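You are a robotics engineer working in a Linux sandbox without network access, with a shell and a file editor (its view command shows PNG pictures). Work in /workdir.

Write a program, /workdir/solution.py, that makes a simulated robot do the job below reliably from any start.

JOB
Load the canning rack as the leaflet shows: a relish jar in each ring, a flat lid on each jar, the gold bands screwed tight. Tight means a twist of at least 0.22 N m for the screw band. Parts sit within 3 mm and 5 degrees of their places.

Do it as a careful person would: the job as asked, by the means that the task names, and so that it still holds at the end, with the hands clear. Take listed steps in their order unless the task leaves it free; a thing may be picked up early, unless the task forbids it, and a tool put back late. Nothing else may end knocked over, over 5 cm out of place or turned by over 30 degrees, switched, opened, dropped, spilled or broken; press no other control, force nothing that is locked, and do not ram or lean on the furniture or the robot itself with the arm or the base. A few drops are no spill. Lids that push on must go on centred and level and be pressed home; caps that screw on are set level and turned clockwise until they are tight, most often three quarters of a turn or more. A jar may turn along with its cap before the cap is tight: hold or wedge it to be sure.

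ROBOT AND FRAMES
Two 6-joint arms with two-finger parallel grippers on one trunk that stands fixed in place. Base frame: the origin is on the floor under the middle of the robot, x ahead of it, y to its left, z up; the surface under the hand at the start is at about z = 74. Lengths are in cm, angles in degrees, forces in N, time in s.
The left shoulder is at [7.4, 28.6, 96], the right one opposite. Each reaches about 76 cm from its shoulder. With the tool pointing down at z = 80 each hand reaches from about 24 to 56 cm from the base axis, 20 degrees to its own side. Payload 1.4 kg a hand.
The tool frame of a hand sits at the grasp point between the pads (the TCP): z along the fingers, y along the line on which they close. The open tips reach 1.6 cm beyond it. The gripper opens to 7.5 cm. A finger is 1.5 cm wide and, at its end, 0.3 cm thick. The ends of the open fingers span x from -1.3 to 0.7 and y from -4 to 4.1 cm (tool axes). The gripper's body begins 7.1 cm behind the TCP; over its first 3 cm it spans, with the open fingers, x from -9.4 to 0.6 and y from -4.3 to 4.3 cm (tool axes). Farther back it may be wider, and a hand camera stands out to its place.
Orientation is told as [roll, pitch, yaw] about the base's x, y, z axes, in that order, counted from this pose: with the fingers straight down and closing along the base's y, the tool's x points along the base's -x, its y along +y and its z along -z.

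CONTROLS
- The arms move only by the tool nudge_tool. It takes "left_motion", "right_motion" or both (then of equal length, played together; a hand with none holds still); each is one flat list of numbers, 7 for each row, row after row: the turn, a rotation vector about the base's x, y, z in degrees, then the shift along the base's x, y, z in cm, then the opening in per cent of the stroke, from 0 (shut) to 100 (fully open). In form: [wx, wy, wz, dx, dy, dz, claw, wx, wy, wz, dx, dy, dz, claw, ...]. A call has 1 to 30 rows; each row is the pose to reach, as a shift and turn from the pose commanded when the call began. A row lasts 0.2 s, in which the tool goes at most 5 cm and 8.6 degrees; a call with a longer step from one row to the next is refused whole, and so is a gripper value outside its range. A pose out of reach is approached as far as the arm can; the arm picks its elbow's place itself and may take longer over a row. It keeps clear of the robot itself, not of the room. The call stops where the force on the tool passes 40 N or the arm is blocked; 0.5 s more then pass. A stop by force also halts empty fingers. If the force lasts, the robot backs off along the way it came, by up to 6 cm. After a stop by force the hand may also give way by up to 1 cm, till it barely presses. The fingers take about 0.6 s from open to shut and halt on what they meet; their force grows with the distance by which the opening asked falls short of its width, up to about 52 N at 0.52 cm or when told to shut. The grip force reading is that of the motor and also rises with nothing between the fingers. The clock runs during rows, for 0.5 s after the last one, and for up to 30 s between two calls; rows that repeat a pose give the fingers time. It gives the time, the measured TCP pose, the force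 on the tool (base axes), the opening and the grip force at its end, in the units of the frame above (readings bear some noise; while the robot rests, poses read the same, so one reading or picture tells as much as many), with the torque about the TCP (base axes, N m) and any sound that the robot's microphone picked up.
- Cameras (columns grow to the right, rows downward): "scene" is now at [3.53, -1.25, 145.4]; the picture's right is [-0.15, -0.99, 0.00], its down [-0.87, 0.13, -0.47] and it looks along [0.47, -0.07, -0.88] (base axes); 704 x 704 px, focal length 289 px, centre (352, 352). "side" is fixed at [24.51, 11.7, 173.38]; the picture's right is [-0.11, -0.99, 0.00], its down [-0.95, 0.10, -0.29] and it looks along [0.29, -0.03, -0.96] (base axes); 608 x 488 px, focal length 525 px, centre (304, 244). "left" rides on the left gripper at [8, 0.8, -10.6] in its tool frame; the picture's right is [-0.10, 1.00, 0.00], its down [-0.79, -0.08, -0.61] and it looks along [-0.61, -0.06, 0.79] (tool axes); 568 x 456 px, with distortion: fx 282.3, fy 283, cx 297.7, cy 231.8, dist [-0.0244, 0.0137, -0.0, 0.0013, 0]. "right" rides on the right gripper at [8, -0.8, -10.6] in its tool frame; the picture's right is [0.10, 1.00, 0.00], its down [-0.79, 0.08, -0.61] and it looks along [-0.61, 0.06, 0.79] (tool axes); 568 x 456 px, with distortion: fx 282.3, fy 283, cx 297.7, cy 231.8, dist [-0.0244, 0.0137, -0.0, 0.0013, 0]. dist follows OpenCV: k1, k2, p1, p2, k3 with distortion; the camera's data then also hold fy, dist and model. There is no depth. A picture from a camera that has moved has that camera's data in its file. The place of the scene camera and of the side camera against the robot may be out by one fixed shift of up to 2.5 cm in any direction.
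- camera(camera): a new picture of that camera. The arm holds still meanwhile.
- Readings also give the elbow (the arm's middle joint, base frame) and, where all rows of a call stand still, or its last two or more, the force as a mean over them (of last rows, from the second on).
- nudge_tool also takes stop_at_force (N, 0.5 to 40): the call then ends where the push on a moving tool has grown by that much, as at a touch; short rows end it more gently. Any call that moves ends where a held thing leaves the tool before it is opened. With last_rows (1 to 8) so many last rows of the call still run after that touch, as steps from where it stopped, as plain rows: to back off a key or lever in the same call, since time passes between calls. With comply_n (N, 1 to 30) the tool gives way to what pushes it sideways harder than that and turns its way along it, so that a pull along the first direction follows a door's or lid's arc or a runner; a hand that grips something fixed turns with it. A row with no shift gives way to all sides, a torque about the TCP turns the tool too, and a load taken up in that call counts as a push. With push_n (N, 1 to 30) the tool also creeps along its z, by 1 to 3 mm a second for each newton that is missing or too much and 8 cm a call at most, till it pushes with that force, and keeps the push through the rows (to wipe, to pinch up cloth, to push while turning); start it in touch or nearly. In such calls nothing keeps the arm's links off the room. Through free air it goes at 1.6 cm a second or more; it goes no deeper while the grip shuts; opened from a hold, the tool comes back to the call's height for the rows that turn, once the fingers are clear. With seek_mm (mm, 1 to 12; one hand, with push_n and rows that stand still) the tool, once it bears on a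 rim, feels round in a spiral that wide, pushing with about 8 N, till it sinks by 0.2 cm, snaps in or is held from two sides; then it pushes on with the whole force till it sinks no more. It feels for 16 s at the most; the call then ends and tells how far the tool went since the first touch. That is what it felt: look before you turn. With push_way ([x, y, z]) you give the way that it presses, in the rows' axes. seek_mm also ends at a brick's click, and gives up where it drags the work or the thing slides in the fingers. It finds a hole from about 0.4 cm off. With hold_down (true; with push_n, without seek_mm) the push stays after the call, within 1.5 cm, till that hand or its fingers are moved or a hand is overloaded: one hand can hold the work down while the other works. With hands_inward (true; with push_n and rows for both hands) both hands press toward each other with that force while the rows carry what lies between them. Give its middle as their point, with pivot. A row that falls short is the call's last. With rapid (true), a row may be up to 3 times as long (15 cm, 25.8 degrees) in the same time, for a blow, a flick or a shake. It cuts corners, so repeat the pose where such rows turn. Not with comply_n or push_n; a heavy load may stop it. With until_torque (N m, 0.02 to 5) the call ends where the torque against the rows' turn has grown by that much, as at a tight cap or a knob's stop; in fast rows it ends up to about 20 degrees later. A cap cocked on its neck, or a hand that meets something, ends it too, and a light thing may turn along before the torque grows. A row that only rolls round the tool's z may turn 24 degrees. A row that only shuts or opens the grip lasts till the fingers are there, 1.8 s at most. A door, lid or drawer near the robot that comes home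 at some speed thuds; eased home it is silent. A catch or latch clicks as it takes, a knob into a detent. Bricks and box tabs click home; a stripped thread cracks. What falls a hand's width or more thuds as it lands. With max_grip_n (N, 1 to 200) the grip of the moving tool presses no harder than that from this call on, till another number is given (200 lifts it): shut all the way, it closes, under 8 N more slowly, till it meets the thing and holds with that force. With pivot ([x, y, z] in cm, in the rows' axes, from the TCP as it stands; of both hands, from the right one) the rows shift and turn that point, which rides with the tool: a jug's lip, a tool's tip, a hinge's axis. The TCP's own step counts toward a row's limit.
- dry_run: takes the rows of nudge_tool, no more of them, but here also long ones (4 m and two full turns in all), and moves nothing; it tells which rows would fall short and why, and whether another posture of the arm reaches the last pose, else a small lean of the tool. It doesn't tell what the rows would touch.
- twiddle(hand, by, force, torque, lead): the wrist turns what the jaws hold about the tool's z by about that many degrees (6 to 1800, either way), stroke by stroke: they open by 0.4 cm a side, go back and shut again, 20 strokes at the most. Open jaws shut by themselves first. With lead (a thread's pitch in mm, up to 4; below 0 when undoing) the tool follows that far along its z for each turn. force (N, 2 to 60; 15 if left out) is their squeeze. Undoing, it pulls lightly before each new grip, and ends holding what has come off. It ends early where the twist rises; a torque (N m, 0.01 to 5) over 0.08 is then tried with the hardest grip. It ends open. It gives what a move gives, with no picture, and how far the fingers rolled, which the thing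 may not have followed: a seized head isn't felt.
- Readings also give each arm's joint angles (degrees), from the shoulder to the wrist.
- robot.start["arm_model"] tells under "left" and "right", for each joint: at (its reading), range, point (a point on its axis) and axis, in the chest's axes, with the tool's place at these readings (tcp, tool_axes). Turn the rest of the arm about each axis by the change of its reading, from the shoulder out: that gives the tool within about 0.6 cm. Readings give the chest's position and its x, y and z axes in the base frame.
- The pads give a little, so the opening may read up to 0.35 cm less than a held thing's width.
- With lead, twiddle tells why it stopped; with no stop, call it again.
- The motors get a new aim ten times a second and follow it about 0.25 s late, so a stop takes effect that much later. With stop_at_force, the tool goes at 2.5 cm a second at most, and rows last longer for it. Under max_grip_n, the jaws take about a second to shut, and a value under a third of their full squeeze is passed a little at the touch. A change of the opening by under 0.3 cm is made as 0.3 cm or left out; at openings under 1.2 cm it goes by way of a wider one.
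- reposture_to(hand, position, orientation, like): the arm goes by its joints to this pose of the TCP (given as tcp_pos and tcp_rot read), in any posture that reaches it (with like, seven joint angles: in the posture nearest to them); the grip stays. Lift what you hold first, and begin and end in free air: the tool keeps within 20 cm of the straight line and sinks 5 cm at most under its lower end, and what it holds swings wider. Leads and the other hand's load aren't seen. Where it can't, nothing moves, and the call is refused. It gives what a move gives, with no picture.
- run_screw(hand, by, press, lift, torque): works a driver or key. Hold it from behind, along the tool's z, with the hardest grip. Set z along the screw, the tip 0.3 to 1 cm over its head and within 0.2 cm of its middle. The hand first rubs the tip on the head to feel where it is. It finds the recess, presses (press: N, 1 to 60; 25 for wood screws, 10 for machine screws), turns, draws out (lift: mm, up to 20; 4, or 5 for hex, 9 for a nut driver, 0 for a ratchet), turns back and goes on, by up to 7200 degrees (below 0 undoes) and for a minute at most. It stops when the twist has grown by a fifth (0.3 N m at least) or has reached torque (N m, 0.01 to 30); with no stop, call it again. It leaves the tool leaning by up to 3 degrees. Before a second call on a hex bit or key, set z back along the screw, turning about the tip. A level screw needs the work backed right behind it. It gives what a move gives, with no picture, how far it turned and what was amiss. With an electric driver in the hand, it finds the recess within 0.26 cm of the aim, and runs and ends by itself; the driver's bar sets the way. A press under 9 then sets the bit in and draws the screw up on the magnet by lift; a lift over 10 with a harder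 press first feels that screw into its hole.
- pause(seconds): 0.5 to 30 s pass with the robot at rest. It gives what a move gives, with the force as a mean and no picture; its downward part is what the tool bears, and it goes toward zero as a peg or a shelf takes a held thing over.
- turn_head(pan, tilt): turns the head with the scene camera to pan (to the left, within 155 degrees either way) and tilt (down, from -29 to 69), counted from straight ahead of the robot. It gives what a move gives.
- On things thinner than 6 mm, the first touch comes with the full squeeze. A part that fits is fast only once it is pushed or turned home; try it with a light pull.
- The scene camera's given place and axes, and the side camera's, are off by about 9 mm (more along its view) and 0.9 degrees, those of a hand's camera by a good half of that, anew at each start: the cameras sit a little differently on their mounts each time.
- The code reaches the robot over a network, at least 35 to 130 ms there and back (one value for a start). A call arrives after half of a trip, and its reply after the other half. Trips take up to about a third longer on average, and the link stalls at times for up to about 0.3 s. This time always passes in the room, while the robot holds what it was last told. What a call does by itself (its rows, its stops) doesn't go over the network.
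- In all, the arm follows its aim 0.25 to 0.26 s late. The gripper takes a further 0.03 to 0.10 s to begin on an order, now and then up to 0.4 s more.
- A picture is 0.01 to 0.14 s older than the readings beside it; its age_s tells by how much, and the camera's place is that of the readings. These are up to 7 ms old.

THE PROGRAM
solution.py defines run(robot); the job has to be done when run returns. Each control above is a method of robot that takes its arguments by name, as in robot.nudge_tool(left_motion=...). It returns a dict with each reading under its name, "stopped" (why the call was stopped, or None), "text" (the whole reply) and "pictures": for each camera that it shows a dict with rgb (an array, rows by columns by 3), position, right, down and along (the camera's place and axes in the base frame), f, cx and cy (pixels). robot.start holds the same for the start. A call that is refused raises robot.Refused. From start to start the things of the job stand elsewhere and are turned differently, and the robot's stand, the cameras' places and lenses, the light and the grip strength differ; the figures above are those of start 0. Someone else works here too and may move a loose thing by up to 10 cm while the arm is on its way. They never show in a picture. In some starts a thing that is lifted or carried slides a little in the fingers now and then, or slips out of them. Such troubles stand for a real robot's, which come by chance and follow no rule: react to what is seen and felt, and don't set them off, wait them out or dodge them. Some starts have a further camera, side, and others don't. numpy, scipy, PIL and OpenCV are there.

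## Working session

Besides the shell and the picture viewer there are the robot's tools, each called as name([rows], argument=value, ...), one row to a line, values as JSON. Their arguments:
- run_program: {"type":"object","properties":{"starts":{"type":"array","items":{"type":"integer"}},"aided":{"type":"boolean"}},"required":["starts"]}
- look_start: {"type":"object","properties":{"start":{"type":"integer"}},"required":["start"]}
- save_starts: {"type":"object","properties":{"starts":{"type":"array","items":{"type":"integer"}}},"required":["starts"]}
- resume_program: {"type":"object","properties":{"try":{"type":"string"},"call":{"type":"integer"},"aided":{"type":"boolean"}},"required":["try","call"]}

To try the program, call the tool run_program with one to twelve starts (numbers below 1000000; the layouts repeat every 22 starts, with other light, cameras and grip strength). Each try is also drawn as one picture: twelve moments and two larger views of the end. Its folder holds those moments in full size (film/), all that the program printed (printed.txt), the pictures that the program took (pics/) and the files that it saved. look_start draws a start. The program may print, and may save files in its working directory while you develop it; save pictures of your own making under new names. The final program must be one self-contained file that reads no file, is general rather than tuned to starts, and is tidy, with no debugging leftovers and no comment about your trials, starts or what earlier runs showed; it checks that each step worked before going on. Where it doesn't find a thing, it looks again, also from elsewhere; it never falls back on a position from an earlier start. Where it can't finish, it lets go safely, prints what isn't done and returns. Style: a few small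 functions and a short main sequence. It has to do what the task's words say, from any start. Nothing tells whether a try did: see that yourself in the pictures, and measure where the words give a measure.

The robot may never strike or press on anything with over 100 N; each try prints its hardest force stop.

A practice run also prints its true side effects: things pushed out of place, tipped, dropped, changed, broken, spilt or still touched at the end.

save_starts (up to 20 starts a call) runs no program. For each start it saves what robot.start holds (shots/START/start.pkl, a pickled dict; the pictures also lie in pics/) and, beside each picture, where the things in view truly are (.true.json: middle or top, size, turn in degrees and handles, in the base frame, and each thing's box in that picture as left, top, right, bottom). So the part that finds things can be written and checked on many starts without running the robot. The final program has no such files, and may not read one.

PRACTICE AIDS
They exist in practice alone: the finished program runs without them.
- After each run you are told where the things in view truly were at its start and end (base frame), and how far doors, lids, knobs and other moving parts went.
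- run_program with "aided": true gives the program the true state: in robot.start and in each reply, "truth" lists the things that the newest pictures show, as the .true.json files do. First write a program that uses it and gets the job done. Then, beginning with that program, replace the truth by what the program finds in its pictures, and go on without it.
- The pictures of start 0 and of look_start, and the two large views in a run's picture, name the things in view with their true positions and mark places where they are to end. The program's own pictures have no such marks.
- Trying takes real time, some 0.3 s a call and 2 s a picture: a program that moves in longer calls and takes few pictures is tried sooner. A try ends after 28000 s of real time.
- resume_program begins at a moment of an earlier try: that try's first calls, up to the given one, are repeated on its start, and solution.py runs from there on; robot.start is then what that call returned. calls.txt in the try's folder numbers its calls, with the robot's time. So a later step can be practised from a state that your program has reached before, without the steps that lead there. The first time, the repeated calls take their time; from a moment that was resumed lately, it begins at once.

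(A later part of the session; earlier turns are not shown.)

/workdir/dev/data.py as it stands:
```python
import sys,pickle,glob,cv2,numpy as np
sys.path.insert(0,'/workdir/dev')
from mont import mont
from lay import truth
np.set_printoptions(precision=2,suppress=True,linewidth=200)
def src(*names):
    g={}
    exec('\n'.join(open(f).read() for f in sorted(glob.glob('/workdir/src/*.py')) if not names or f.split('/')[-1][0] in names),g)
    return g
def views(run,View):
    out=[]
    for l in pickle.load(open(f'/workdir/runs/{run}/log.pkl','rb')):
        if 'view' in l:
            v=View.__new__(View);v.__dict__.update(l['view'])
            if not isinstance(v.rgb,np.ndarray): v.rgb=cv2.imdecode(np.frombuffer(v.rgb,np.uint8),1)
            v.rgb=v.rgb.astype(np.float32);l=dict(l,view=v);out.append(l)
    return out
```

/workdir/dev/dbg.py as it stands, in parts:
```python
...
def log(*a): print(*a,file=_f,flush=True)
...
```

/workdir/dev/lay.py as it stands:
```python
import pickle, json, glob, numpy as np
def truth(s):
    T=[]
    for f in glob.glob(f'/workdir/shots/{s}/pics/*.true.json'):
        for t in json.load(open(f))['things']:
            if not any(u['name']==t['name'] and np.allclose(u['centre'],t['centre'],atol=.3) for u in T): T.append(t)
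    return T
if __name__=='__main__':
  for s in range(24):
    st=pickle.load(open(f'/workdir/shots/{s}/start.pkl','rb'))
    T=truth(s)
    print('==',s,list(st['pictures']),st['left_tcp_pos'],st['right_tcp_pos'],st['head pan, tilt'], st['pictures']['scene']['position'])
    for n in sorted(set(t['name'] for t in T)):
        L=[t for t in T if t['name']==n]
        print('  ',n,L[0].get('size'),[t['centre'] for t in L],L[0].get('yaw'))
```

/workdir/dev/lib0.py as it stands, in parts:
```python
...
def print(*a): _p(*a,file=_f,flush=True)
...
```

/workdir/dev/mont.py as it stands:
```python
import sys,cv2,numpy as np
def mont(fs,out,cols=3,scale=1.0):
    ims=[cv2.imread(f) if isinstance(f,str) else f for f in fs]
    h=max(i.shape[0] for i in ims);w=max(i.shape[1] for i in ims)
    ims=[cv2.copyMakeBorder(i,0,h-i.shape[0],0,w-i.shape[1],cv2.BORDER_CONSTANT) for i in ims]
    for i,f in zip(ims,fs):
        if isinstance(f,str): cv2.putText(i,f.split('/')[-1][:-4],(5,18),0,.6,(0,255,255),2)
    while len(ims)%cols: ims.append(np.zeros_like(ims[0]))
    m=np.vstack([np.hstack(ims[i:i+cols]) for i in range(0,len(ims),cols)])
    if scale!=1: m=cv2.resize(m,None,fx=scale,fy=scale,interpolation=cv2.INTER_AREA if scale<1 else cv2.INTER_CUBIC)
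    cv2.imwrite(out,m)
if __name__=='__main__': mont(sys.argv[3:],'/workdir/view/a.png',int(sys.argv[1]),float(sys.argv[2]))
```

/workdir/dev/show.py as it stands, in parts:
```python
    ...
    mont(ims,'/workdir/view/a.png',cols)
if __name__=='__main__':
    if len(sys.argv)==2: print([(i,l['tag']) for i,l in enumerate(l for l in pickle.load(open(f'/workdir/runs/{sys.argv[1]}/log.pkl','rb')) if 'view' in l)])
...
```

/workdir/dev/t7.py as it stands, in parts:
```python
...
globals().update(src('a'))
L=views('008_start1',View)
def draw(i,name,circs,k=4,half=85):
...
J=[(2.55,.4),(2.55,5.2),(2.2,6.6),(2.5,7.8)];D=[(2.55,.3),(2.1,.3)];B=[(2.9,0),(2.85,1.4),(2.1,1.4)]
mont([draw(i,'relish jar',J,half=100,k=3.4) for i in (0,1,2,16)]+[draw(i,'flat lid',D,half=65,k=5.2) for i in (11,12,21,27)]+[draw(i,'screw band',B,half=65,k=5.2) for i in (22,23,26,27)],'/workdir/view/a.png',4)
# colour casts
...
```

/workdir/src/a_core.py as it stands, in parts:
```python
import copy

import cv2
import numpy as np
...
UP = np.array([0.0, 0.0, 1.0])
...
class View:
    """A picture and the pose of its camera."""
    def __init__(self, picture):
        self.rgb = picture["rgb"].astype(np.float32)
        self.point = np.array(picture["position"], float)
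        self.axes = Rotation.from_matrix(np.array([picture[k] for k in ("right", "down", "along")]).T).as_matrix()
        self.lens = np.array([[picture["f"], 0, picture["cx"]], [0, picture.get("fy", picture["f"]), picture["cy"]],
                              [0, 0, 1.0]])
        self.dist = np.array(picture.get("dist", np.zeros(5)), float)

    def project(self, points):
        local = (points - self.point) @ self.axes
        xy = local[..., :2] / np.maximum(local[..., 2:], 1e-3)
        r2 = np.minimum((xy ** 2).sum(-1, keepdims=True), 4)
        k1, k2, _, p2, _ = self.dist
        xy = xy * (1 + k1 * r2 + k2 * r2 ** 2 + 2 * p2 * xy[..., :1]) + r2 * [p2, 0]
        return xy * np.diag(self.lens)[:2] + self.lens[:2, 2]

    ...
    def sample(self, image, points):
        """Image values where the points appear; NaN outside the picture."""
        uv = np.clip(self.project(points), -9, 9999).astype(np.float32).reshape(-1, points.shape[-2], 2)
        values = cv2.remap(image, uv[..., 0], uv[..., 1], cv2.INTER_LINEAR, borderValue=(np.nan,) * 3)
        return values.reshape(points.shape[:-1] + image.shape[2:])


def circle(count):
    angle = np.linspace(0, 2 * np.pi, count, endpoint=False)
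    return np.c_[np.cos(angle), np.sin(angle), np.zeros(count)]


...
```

View /workdir/view/a.png

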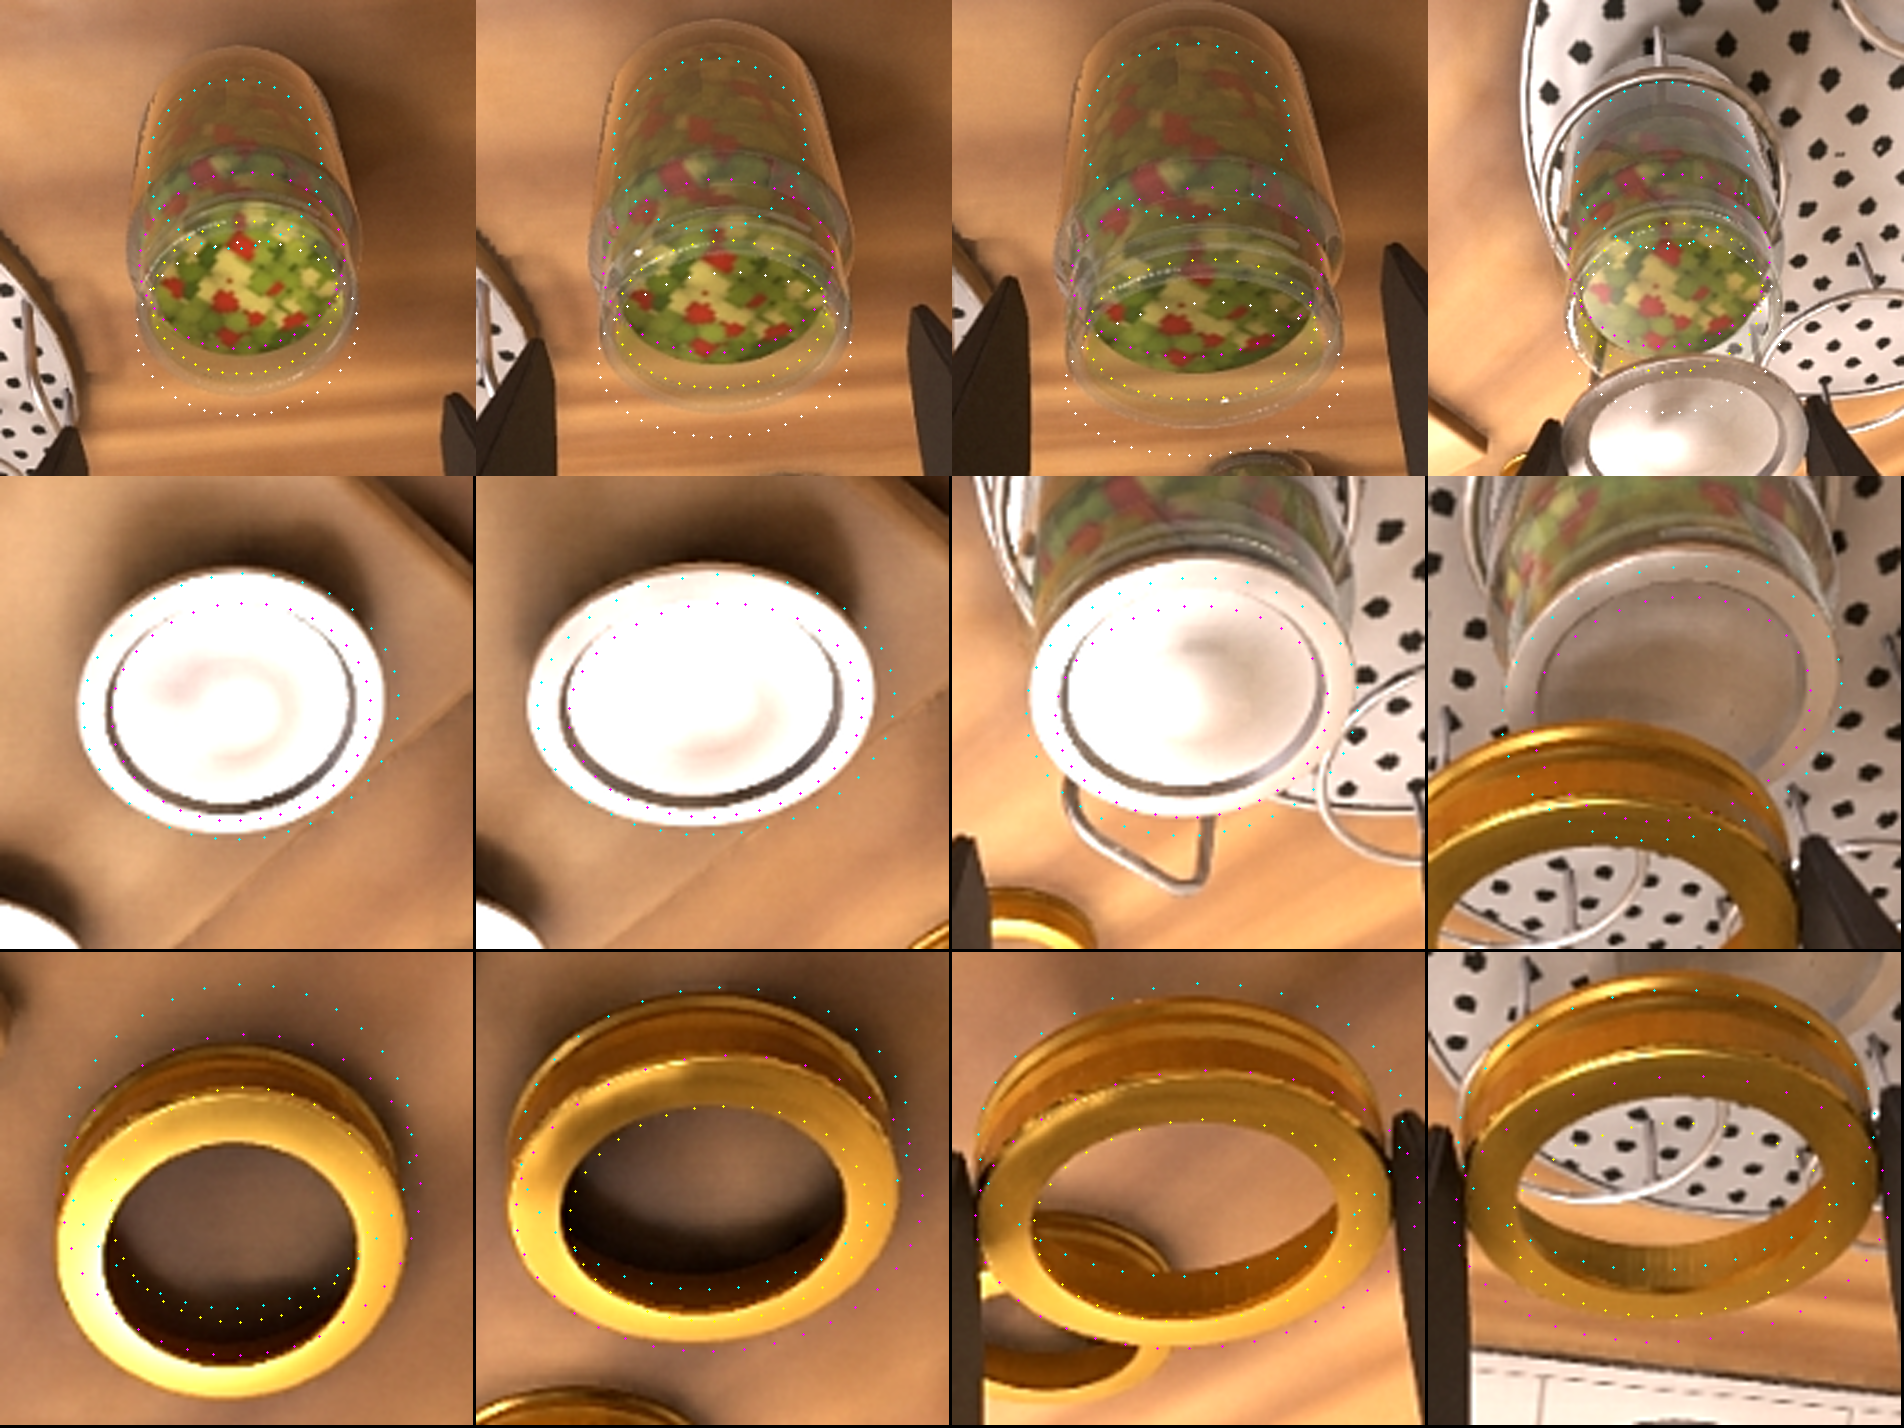

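```bash
cd /workdir && cat > src/b_vision.py <<'EOF'


# ---------------------------------------------------------------- finding the parts

RELISH, GOLD, PALE, LIGHT, ANY = np.eye(5)
OUTLINES = {
    "jar": [("far", 2.5, 5.6, 1.2 * RELISH - 0.3 * LIGHT), ("sides", 2.5, (2.0, 5.4), RELISH),
            ("near", 2.5, 0.6, 0.4 * RELISH), ("sides", 2.93, (1.0, 5.0), 0.4 * ANY), ("near", 2.9, 0.1, 0.3 * ANY)],
    "lid": [("far", 2.53, 0.3, 0.6 * PALE + 0.4 * ANY), ("near", 2.53, 0.25, 0.6 * PALE + 0.4 * ANY),
            ("far", 2.08, 0.3, -0.4 * LIGHT), ("far", 2.0, 0.18, 0.4 * LIGHT)],
    "band": [("far", 2.8, 1.38, GOLD), ("near", 2.88, 0.1, GOLD), ("near", 1.98, 1.4, -GOLD),
             ("far", 1.98, 1.4, -0.4 * LIGHT)],
    "rack": [("far", 10.95, 0, PALE), ("near", 10.95, 0, PALE)]}


def features(rgb):
    """Per pixel, how much it looks like relish, gold and bare metal or paper, and its brightness."""
    red, green, blue = np.log(cv2.GaussianBlur(rgb, (0, 0), 0.7) + 8).transpose(2, 0, 1)
    lit = (red > 4.2) & (red < 5.5)
    tint = green - 0.61 * red - 0.39 * blue
    tint -= np.median(tint[lit])
    warmth = (red - blue - np.percentile((red - blue)[lit], 90))
    gold = np.clip(tint / 0.22, 0, 1) * np.clip((red - green - 0.12) / 0.12, 0, 1)
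    relish = np.clip(abs(tint) / 0.15, 0, 1) * np.clip(1 - 2 * gold * (warmth > 0.3), 0, 1)
    pale = np.clip(-warmth / 0.55, 0, 1) * np.clip(red - 3.6, 0, 1)
    return np.dstack([relish, gold, pale, 1.5 * green]).astype(np.float32)


def contrast(view, kind, centres, reach):
    """How well the outline of a kind, stood at each centre, parts the picture into inside and outside."""
    step = np.linspace(-1, 1, 20)
    total = 0
    toward = view.point - centres
    for part, radius, height, weights in OUTLINES[kind]:
        angle = {"near": 1.35 * step, "far": np.pi + 1.6 * step, "sides": 1.4 * np.sign(step)}[part]
        angle = np.arctan2(toward[:, 1:2], toward[:, :1]) + angle
        outward = np.stack([np.cos(angle), np.sin(angle), 0 * angle], axis=-1)
        heights = np.interp(abs(step), [0, 1], np.broadcast_to(height, 2))
        points = centres[:, None] + outward * radius + UP * heights[:, None]
        normal = np.cross(UP if part == "sides" else np.cross(UP, outward), points - view.point)
        normal *= reach * np.sign((normal * outward).sum(-1, keepdims=True)) / np.linalg.norm(normal, axis=-1, keepdims=True)
        jump = np.tanh(np.nan_to_num(view.sample(view.marks, points - normal) - view.sample(view.marks, points + normal)))
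        total = total + (jump @ weights[:4] + abs(jump[..., 3]) * weights[4]).mean(1)
    return total / sum(abs(weights).sum() for *_, weights in OUTLINES[kind])


def grid(centre, radius, step):
    offsets = np.mgrid[-radius:radius + 1e-6:step, -radius:radius + 1e-6:step, 0:1].reshape(3, -1).T
    return centre + offsets[np.linalg.norm(offsets, axis=1) < radius + 1e-6]


def fit(view, kind, guess, radius, doubt=0.3):
    """The foot of a part near guess, whose height is in doubt by so much, and how clearly it shows."""
    centres = grid(guess, radius, 0.25)
    best = centres[np.argmax(contrast(view, kind, centres, 0.35))]
    ray = (best - view.point) / np.linalg.norm(best - view.point)
    across = np.cross(ray, UP) / np.linalg.norm(ray[:2])
    steps = np.mgrid[-2:3, -2:3, -2:3].reshape(3, -1).T @ [2.5 * ray, across, np.cross(ray, across)]
    for reach in (0.25, 0.16, 0.1, 0.1):
        centres = best + steps * reach / 3
        scores = contrast(view, kind, centres, reach) - 0.01 * ((centres[:, 2] - guess[2]) / doubt) ** 2
        weights = np.exp((scores - scores.max()) / 0.004)
        best = weights @ centres / weights.sum()
    return best, contrast(view, kind, best[None], 0.2)[0]
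EOF
python - <<'EOF'
s=open('/workdir/src/a_core.py').read()
s=s.replace('''        self.dist = np.array(picture.get("dist", np.zeros(5)), float)
''','''        self.dist = np.array(picture.get("dist", np.zeros(5)), float)

    @functools.cached_property
    def marks(self):
        return features(self.rgb)
''').replace("import copy\n","import copy\nimport functools\n").replace("borderValue=(np.nan,) * 3","borderValue=(np.nan,) * 4")
open('/workdir/src/a_core.py','w').write(s)
EOF
cat > dev/t8.py <<'EOF'
from data import *
import time
globals().update(src('a','b'))
L=views('008_start1',View)
N={'jar':'relish jar','lid':'flat lid','band':'screw band'}
def draw(v,kind,b,half=80,k=2.4,txt=''):
    u=v.project(b+UP*(4 if kind=='jar' else .5)).astype(int);im=cv2.copyMakeBorder(v.rgb[...,::-1],half,half,half,half,0)[u[1]:u[1]+2*half,u[0]:u[0]+2*half]
    im=cv2.resize(np.clip(im*1.1,0,255).astype(np.uint8),None,fx=k,fy=k,interpolation=cv2.INTER_CUBIC)
    step=np.linspace(-1,1,20);t=v.point-b
    for part,r,h,w in OUTLINES[kind]:
        a={"near": 1.35 * step, "far": np.pi + 1.6 * step, "sides": 1.4 * np.sign(step)}[part]+np.arctan2(t[1],t[0])
        P=b+np.c_[np.cos(a)*r,np.sin(a)*r,np.interp(abs(step),[0,1],np.broadcast_to(h,2))]
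        for p in (v.project(P)-u+half+.5)*k: cv2.circle(im,tuple(p.astype(int)),1,(255,255,0),-1)
    cv2.putText(im,txt,(3,14),0,.5,(0,255,255),1)
    return im
if __name__=='__main__':
  ims=[]
  for kind,idx in (('jar',(0,1,2,4,5,6,10,16)),('lid',(11,12,15,16,21,27)),('band',(22,23,25,26,27,30))):
    for i in idx:
        l=L[i];v=l['view'];t=min([t for t in l['truth'] if t['name']==N[kind]],key=lambda t:np.linalg.norm(t['centre']-v.tool[0]))
        b=t['centre']-UP*t['size'][2]/2;t0=time.time()
        p,s=fit(v,kind,b+[.4,-.3,0],2)
        print(kind,i,(p-b),round(s,2),'in tool',(p-v.tool[0])@v.tool[1],round(time.time()-t0,2));ims.append(draw(v,kind,p,txt=f'{i} {s:.2f}'))
  mont(ims,'/workdir/view/a.png',5)
EOF
cd dev && python t8.py
```

```text
jar 0 [0.   0.21 0.05] 0.3 in tool [ 3.11  0.04 11.35] 0.04
jar 1 [-0.13  0.18  0.16] 0.32 in tool [2.16 0.11 8.11] 0.06
jar 2 [ 0.87  0.03 -0.42] 0.31 in tool [ 0.76 -0.04  7.  ] 0.05
jar 4 [ 0.87  0.08 -0.45] 0.3 in tool [0.75 0.04 6.93] 0.06
jar 5 [ 0.15 -0.36  0.07] 0.32 in tool [ 1.29 -0.07  6.39] 0.05
jar 6 [ 0.34 -0.41 -0.1 ] 0.31 in tool [1.21 0.04 6.57] 0.04
jar 10 [-0.04 -0.1   0.15] 0.3 in tool [ 2.05 -0.01  9.07] 0.04
jar 16 [-0.13  0.12  0.17] 0.33 in tool [ 3.1  -0.04 11.41] 0.04
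lid 11 [-0.11 -0.12 -0.24] 0.56 in tool [ 1.58 -0.25  6.52] 0.04
lid 12 [-0.13 -0.18 -0.28] 0.57 in tool [ 0.53 -0.26  3.35] 0.03
lid 15 [-0.11 -0.12 -0.34] 0.52 in tool [-0.07 -0.01  1.4 ] 0.03
lid 16 [-0.05  0.12 -0.42] 0.44 in tool [-0.02 -0.01  1.31] 0.02
lid 21 [-0.01  0.03 -0.43] 0.38 in tool [0.82 0.04 5.  ] 0.03
lid 27 [-0.21 -0.05 -0.1 ] 0.13 in tool [1.42 1.51 4.72] 0.03
band 22 [ 0.19 -0.53  0.59] 0.6 in tool [ 2.45 -0.12  7.6 ] 0.03
band 23 [-0.17 -0.15 -0.19] 0.74 in tool [ 0.39 -0.07  3.74] 0.03
band 25 [-0.06 -0.12 -0.14] 0.69 in tool [0.01 0.01 1.98] 0.03
band 26 [-0.   -0.24 -0.19] 0.67 in tool [-0.03  0.    2.03] 0.03
band 27 [-0.18 -0.06 -0.31] 0.64 in tool [-0.06  0.01  2.08] 0.02
band 30 [-0.28 -0.15 -0.45] 0.67 in tool [-0.11 -0.    2.15] 0.03
```

View /workdir/view/a.png

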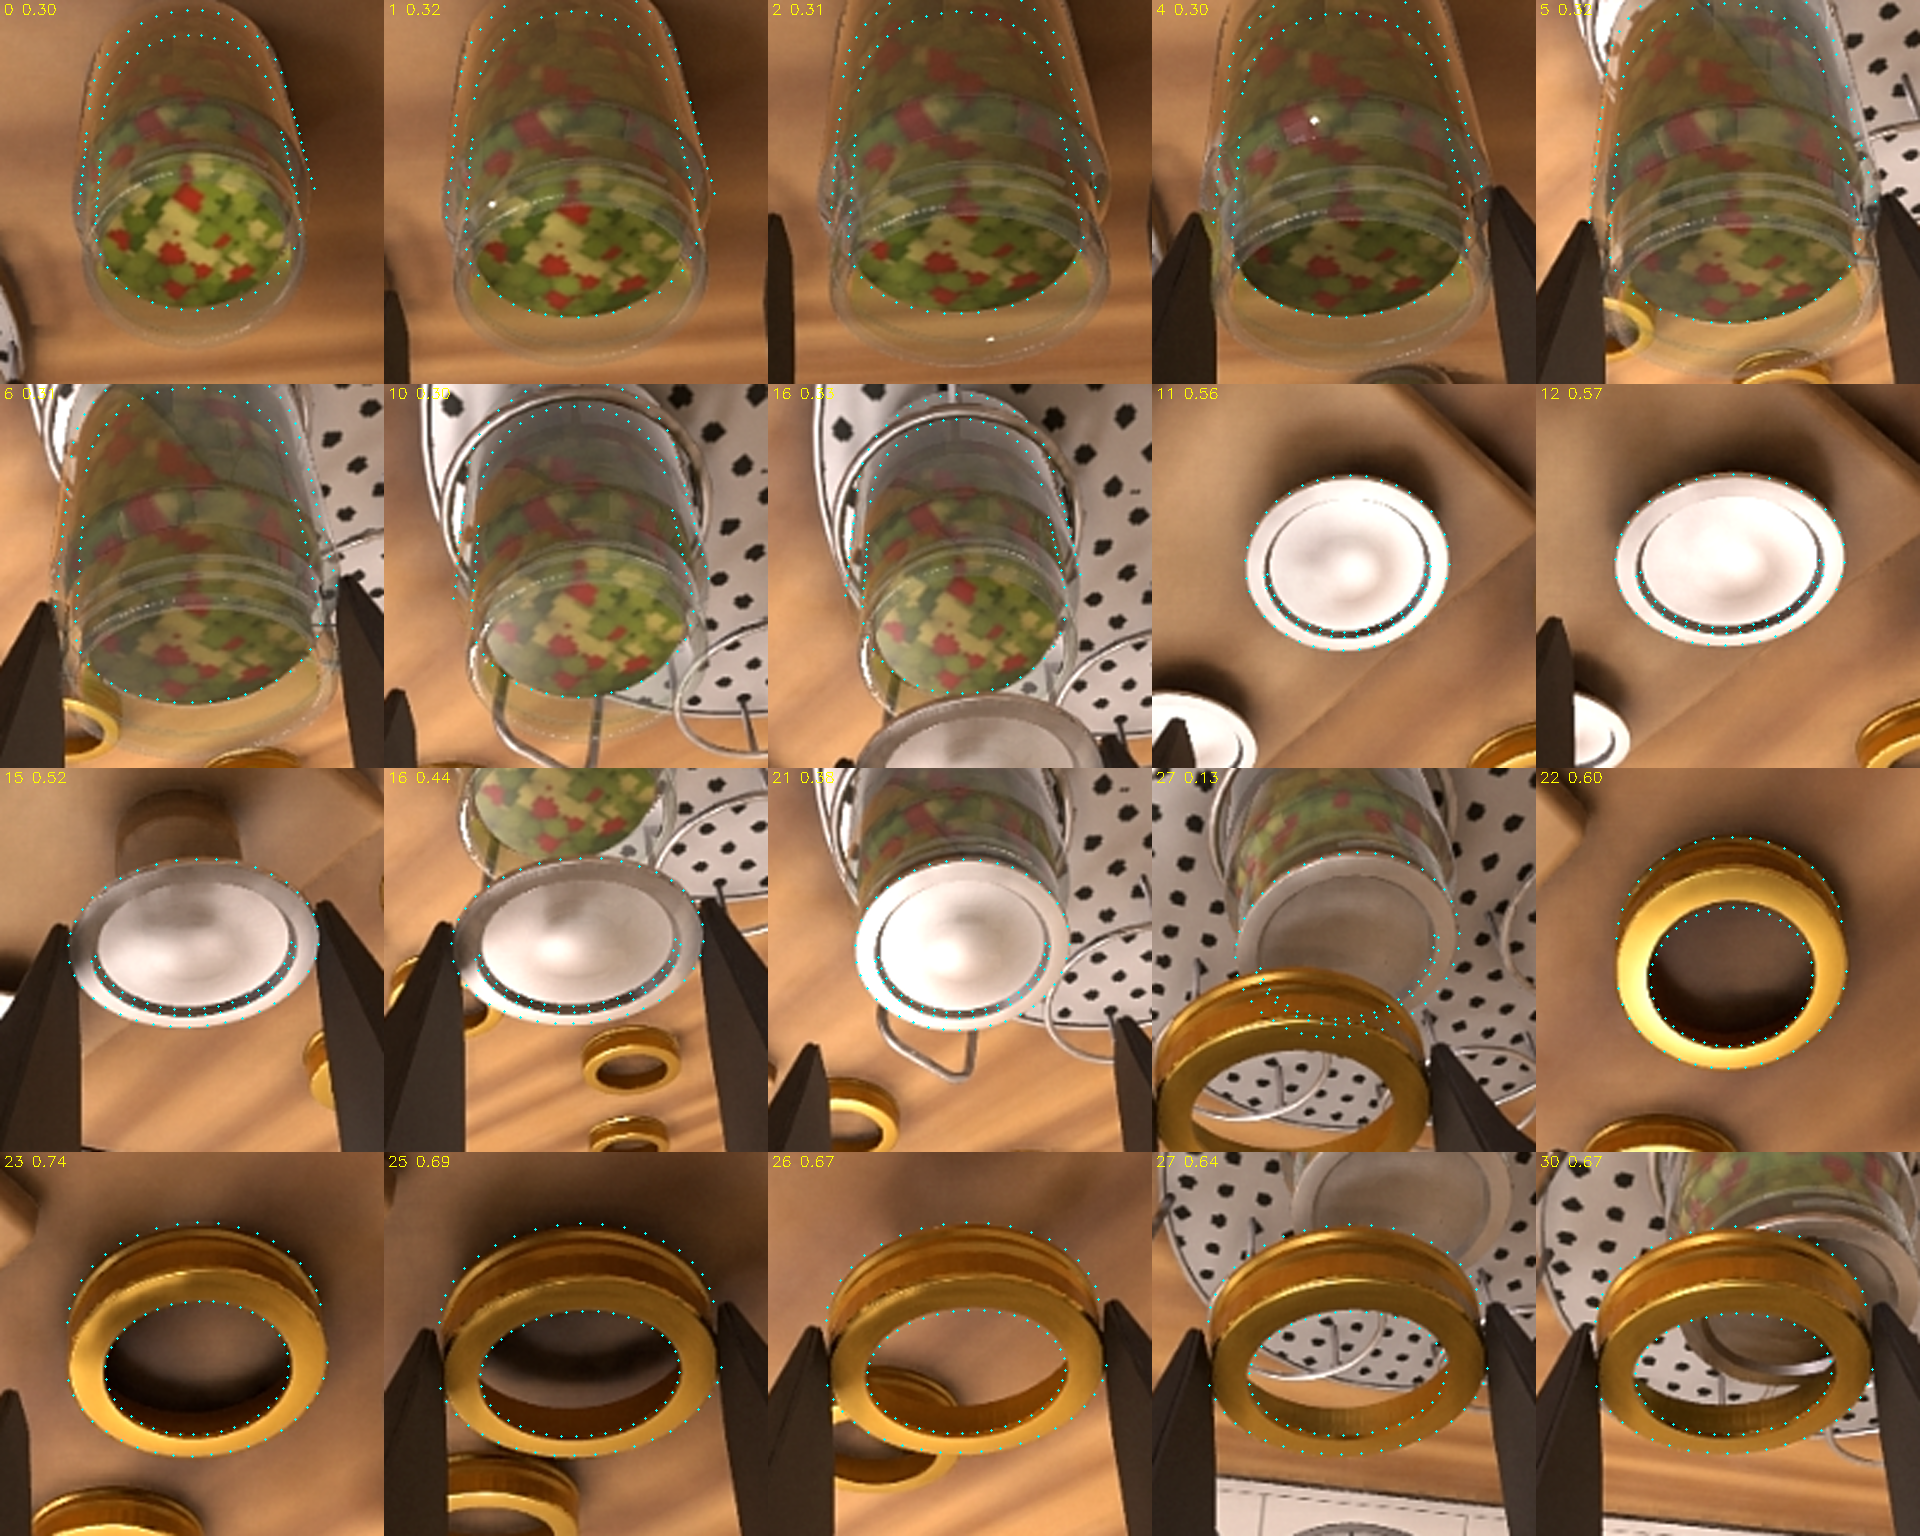

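```bash
cd /workdir && python - <<'EOF'
s=open('/workdir/src/b_vision.py').read()
s=s.replace('''("far", 2.5, 5.6, 1.2 * RELISH - 0.3 * LIGHT), ("sides", 2.5, (2.0, 5.4), RELISH),
            ("near", 2.5, 0.6, 0.4 * RELISH)''','''("far", 2.3, 5.75, 1.2 * RELISH - 0.3 * LIGHT), ("sides", 2.35, (2.0, 5.4), RELISH),
            ("near", 2.35, 0.6, 0.4 * RELISH)''').replace('("far", 2.8, 1.38, GOLD), ("near", 2.88, 0.1, GOLD)','("far", 2.85, 1.38, GOLD), ("near", 2.93, 0.05, GOLD)')
s+='''

def peaks(view, kind, centres, reach, least):
    """The places, best first and well apart, at which a kind shows at least so clearly."""
    scores = np.concatenate([contrast(view, kind, some, reach) for some in np.array_split(centres, len(centres) // 4000 + 1)])
    found = []
    while scores.max() > least:
        found.append((centres[np.argmax(scores)], scores.max()))
        scores[np.linalg.norm(centres - found[-1][0], axis=1) < 5] = 0
    return found


def leaflet_points(view, cells):
    """Which cells of the table are covered or hidden by a standing sheet of paper."""
    red, _, blue = np.log(cv2.GaussianBlur(view.rgb, (0, 0), 1) + 8).transpose(2, 0, 1)
    warmth = view.sample(red - blue, cells)
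    lit = view.sample(red, cells) > 4.4
    paper = (lit & (warmth < np.percentile(warmth[lit], 5) + 0.13)).astype(np.uint8)
    paper = cv2.morphologyEx(cv2.morphologyEx(paper, cv2.MORPH_CLOSE, np.ones((2, 2))), cv2.MORPH_OPEN, np.ones((3, 3)))
    standing = np.zeros_like(paper)
    for contour in cv2.findContours(paper, cv2.RETR_EXTERNAL, cv2.CHAIN_APPROX_NONE)[0]:
        if cv2.contourArea(contour) > 300 and cells[contour[:, 0, 1], 0, 0].max() > 85:
            cv2.fillPoly(standing, [contour], 1)
    return standing > 0
'''
open('/workdir/src/b_vision.py','w').write(s)
EOF
cat > dev/t9.py <<'EOF'
from data import *
import time
globals().update(src('a','b'))
N={'jar':'relish jar','lid':'flat lid','band':'screw band','rack':'canning rack'}
Z={'jar':74,'lid':76.2,'band':74,'rack':74.8}
cells=np.mgrid[0:110,-70:90,74:75].transpose(1,2,3,0)[:,:,0].astype(float)
ims=[]
for s in range(0,24):
    v=View(pickle.load(open(f'/workdir/shots/{s}/start.pkl','rb'))['pictures']['scene']);T=truth(s);out=f'{s}: '
    lf=leaflet_points(v,cells)
    for kind in N:
        C=np.mgrid[15:88:.6,-55:72:.6,0:1].reshape(3,-1).T+UP*Z[kind]
        P=np.array([t['centre'] for t in T if t['name']==N[kind]]).reshape(-1,3)
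        F=peaks(v,kind,C,.6 if kind!='rack' else .8,.12)[:6 if kind!='rack' else 2]
        out+=kind+' '+' '.join(f"{sc*100:.0f}"+('' if len(P) and np.linalg.norm(P[:,:2]-p[:2],axis=1).min()<3.8 else 'L' if lf[int(p[0]),int(p[1]+70)] else 'x') for p,sc in F)+' | '
    print(out)
    im=np.nan_to_num(v.sample(v.rgb,cells))[...,::-1].astype(np.uint8).copy();im[lf,0]=255
    ims.append(cv2.resize(im[::-1,::-1],None,fx=2,fy=2))
mont(ims,'/workdir/view/a.png',6)
EOF
cd dev && time python t9.py
```

```text
0: jar 27 24x 23x 21 20x 19x | lid 47 45 45 44 30x 29x | band 55 50 49 22x 16 15x | rack 25 22x | 
1: jar 50 44 26x 26x 23x 23x | lid 49 48 48 47 37x 35x | band 57 53 30 17x 14x 14x | rack 64 34x | 
2: jar 47 43 19 18x 18x 18x | lid 49 48 47 47 28x 27x | band 47 46 42 | rack 54 28x | 
3: jar 42 39 27 25x 23x 20x | lid 46 44 37 35 29x 27x | band 51 47 36 | rack 49 22x | 
4: jar 45 44 43 28x 25x 24x | lid 52 47 45 33x 32 30x | band 56 34 20 19x 18x 18x | rack 59 30x | 
5: jar 23x 22x 22x 21x 21x 18x | lid 49 48 45 42 35x 31x | band 56 53 50 14 | rack 31 21L | 
6: jar 51 49 46 46 25x 25 | lid 42 42 41 31x 30x 28x | band 58 56 56 52 21x 20x | rack 68 26x | 
7: jar 49x 46 34 24 24x 21x | lid 47 46 46 46 31x 29x | band 51 48 14x 14x 13x 12x | rack 52 25x | 
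8: jar 44x 27x 23L 22x 20x 19x | lid 45 44 42 42 35x 31x | band 56 54 47 38 17x 14x | rack 62 34L | 
9: jar 43 37 35 29x 29 27x | lid 48 47 45 34 27x 27x | band 20x 19x 19 16 16x 14x | rack 59 26x | 
10: jar 37 25 20x 19x 19L 19x | lid 47 47 44 39 31x 30x | band 56 56 15x | rack 37 24x | 
11: jar 46x 45 44 42 26x 24x | lid 43 41 39 33 32x 29x | band 59 58 44 19x 19x 16x | rack 69 25x | 
12: jar 47 32 27 23x 21x 21x | lid 47 44 44 40 32x 31x | band 62 60 38 14x 14x 13x | rack 64 21x | 
13: jar 47 46 45 23x 23 22x | lid 50 47 46 46 31x 29x | band 58 58 49 45x 19x 16x | rack 62 32x | 
14: jar 45 41 34x 29x 23x 22x | lid 49 49 49 48 31x 31x | band 50 48 42 38 20x 17x | rack 35 34x | 
15: jar 44 23x 22x 21x 18x 18x | lid 48 45 45 45 32x 30x | band 62 61 60 45 17x 14x | rack 43 22L | 
16: jar 34x 32 26x 24x 22x 20x | lid 46 46 45 42 35x 31x | band 50 49 48 46 26x | rack 29 24x | 
17: jar 42 35 23x 22x 21x 20x | lid 46 45 44 33x 31x 30x | band 55 54 54 35 18x 16x | rack 58 27x | 
18: jar 49 46 46 42x 35 23x | lid 47 46 46 45 32x 29x | band 46 46 45 24 14x 13x | rack 60 36x | 
19: jar 45 24x 22 22 20x 18 | lid 47 44 43 41 31x 29x | band 57 53 50 49 15x 12x | rack 58 25x | 
20: jar 47 46 45 45 27 27x | lid 47 44 43 40 39x 33x | band 51 49 46 18x 18x 18x | rack 71 31x | 
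21: jar 44 38 28 26x 21x 20x | lid 47 47 38 29x 28 27x | band 54 19x 16x 13x 13x | rack 58 29x | 
22: jar 48 46 45 43 30 26x | lid 46 43 42 41 36x 31x | band 54 33 20x 20x 18x 18x | rack 72 32L | 
23: jar 48 43 25x 22x 22x 20x | lid 49 49 48 46 32x 30x | band 51 40 21 20x 16x 15x | rack 57 28x | 
real	1m0.126s
user	0m59.631s
sys	0m0.476s
```

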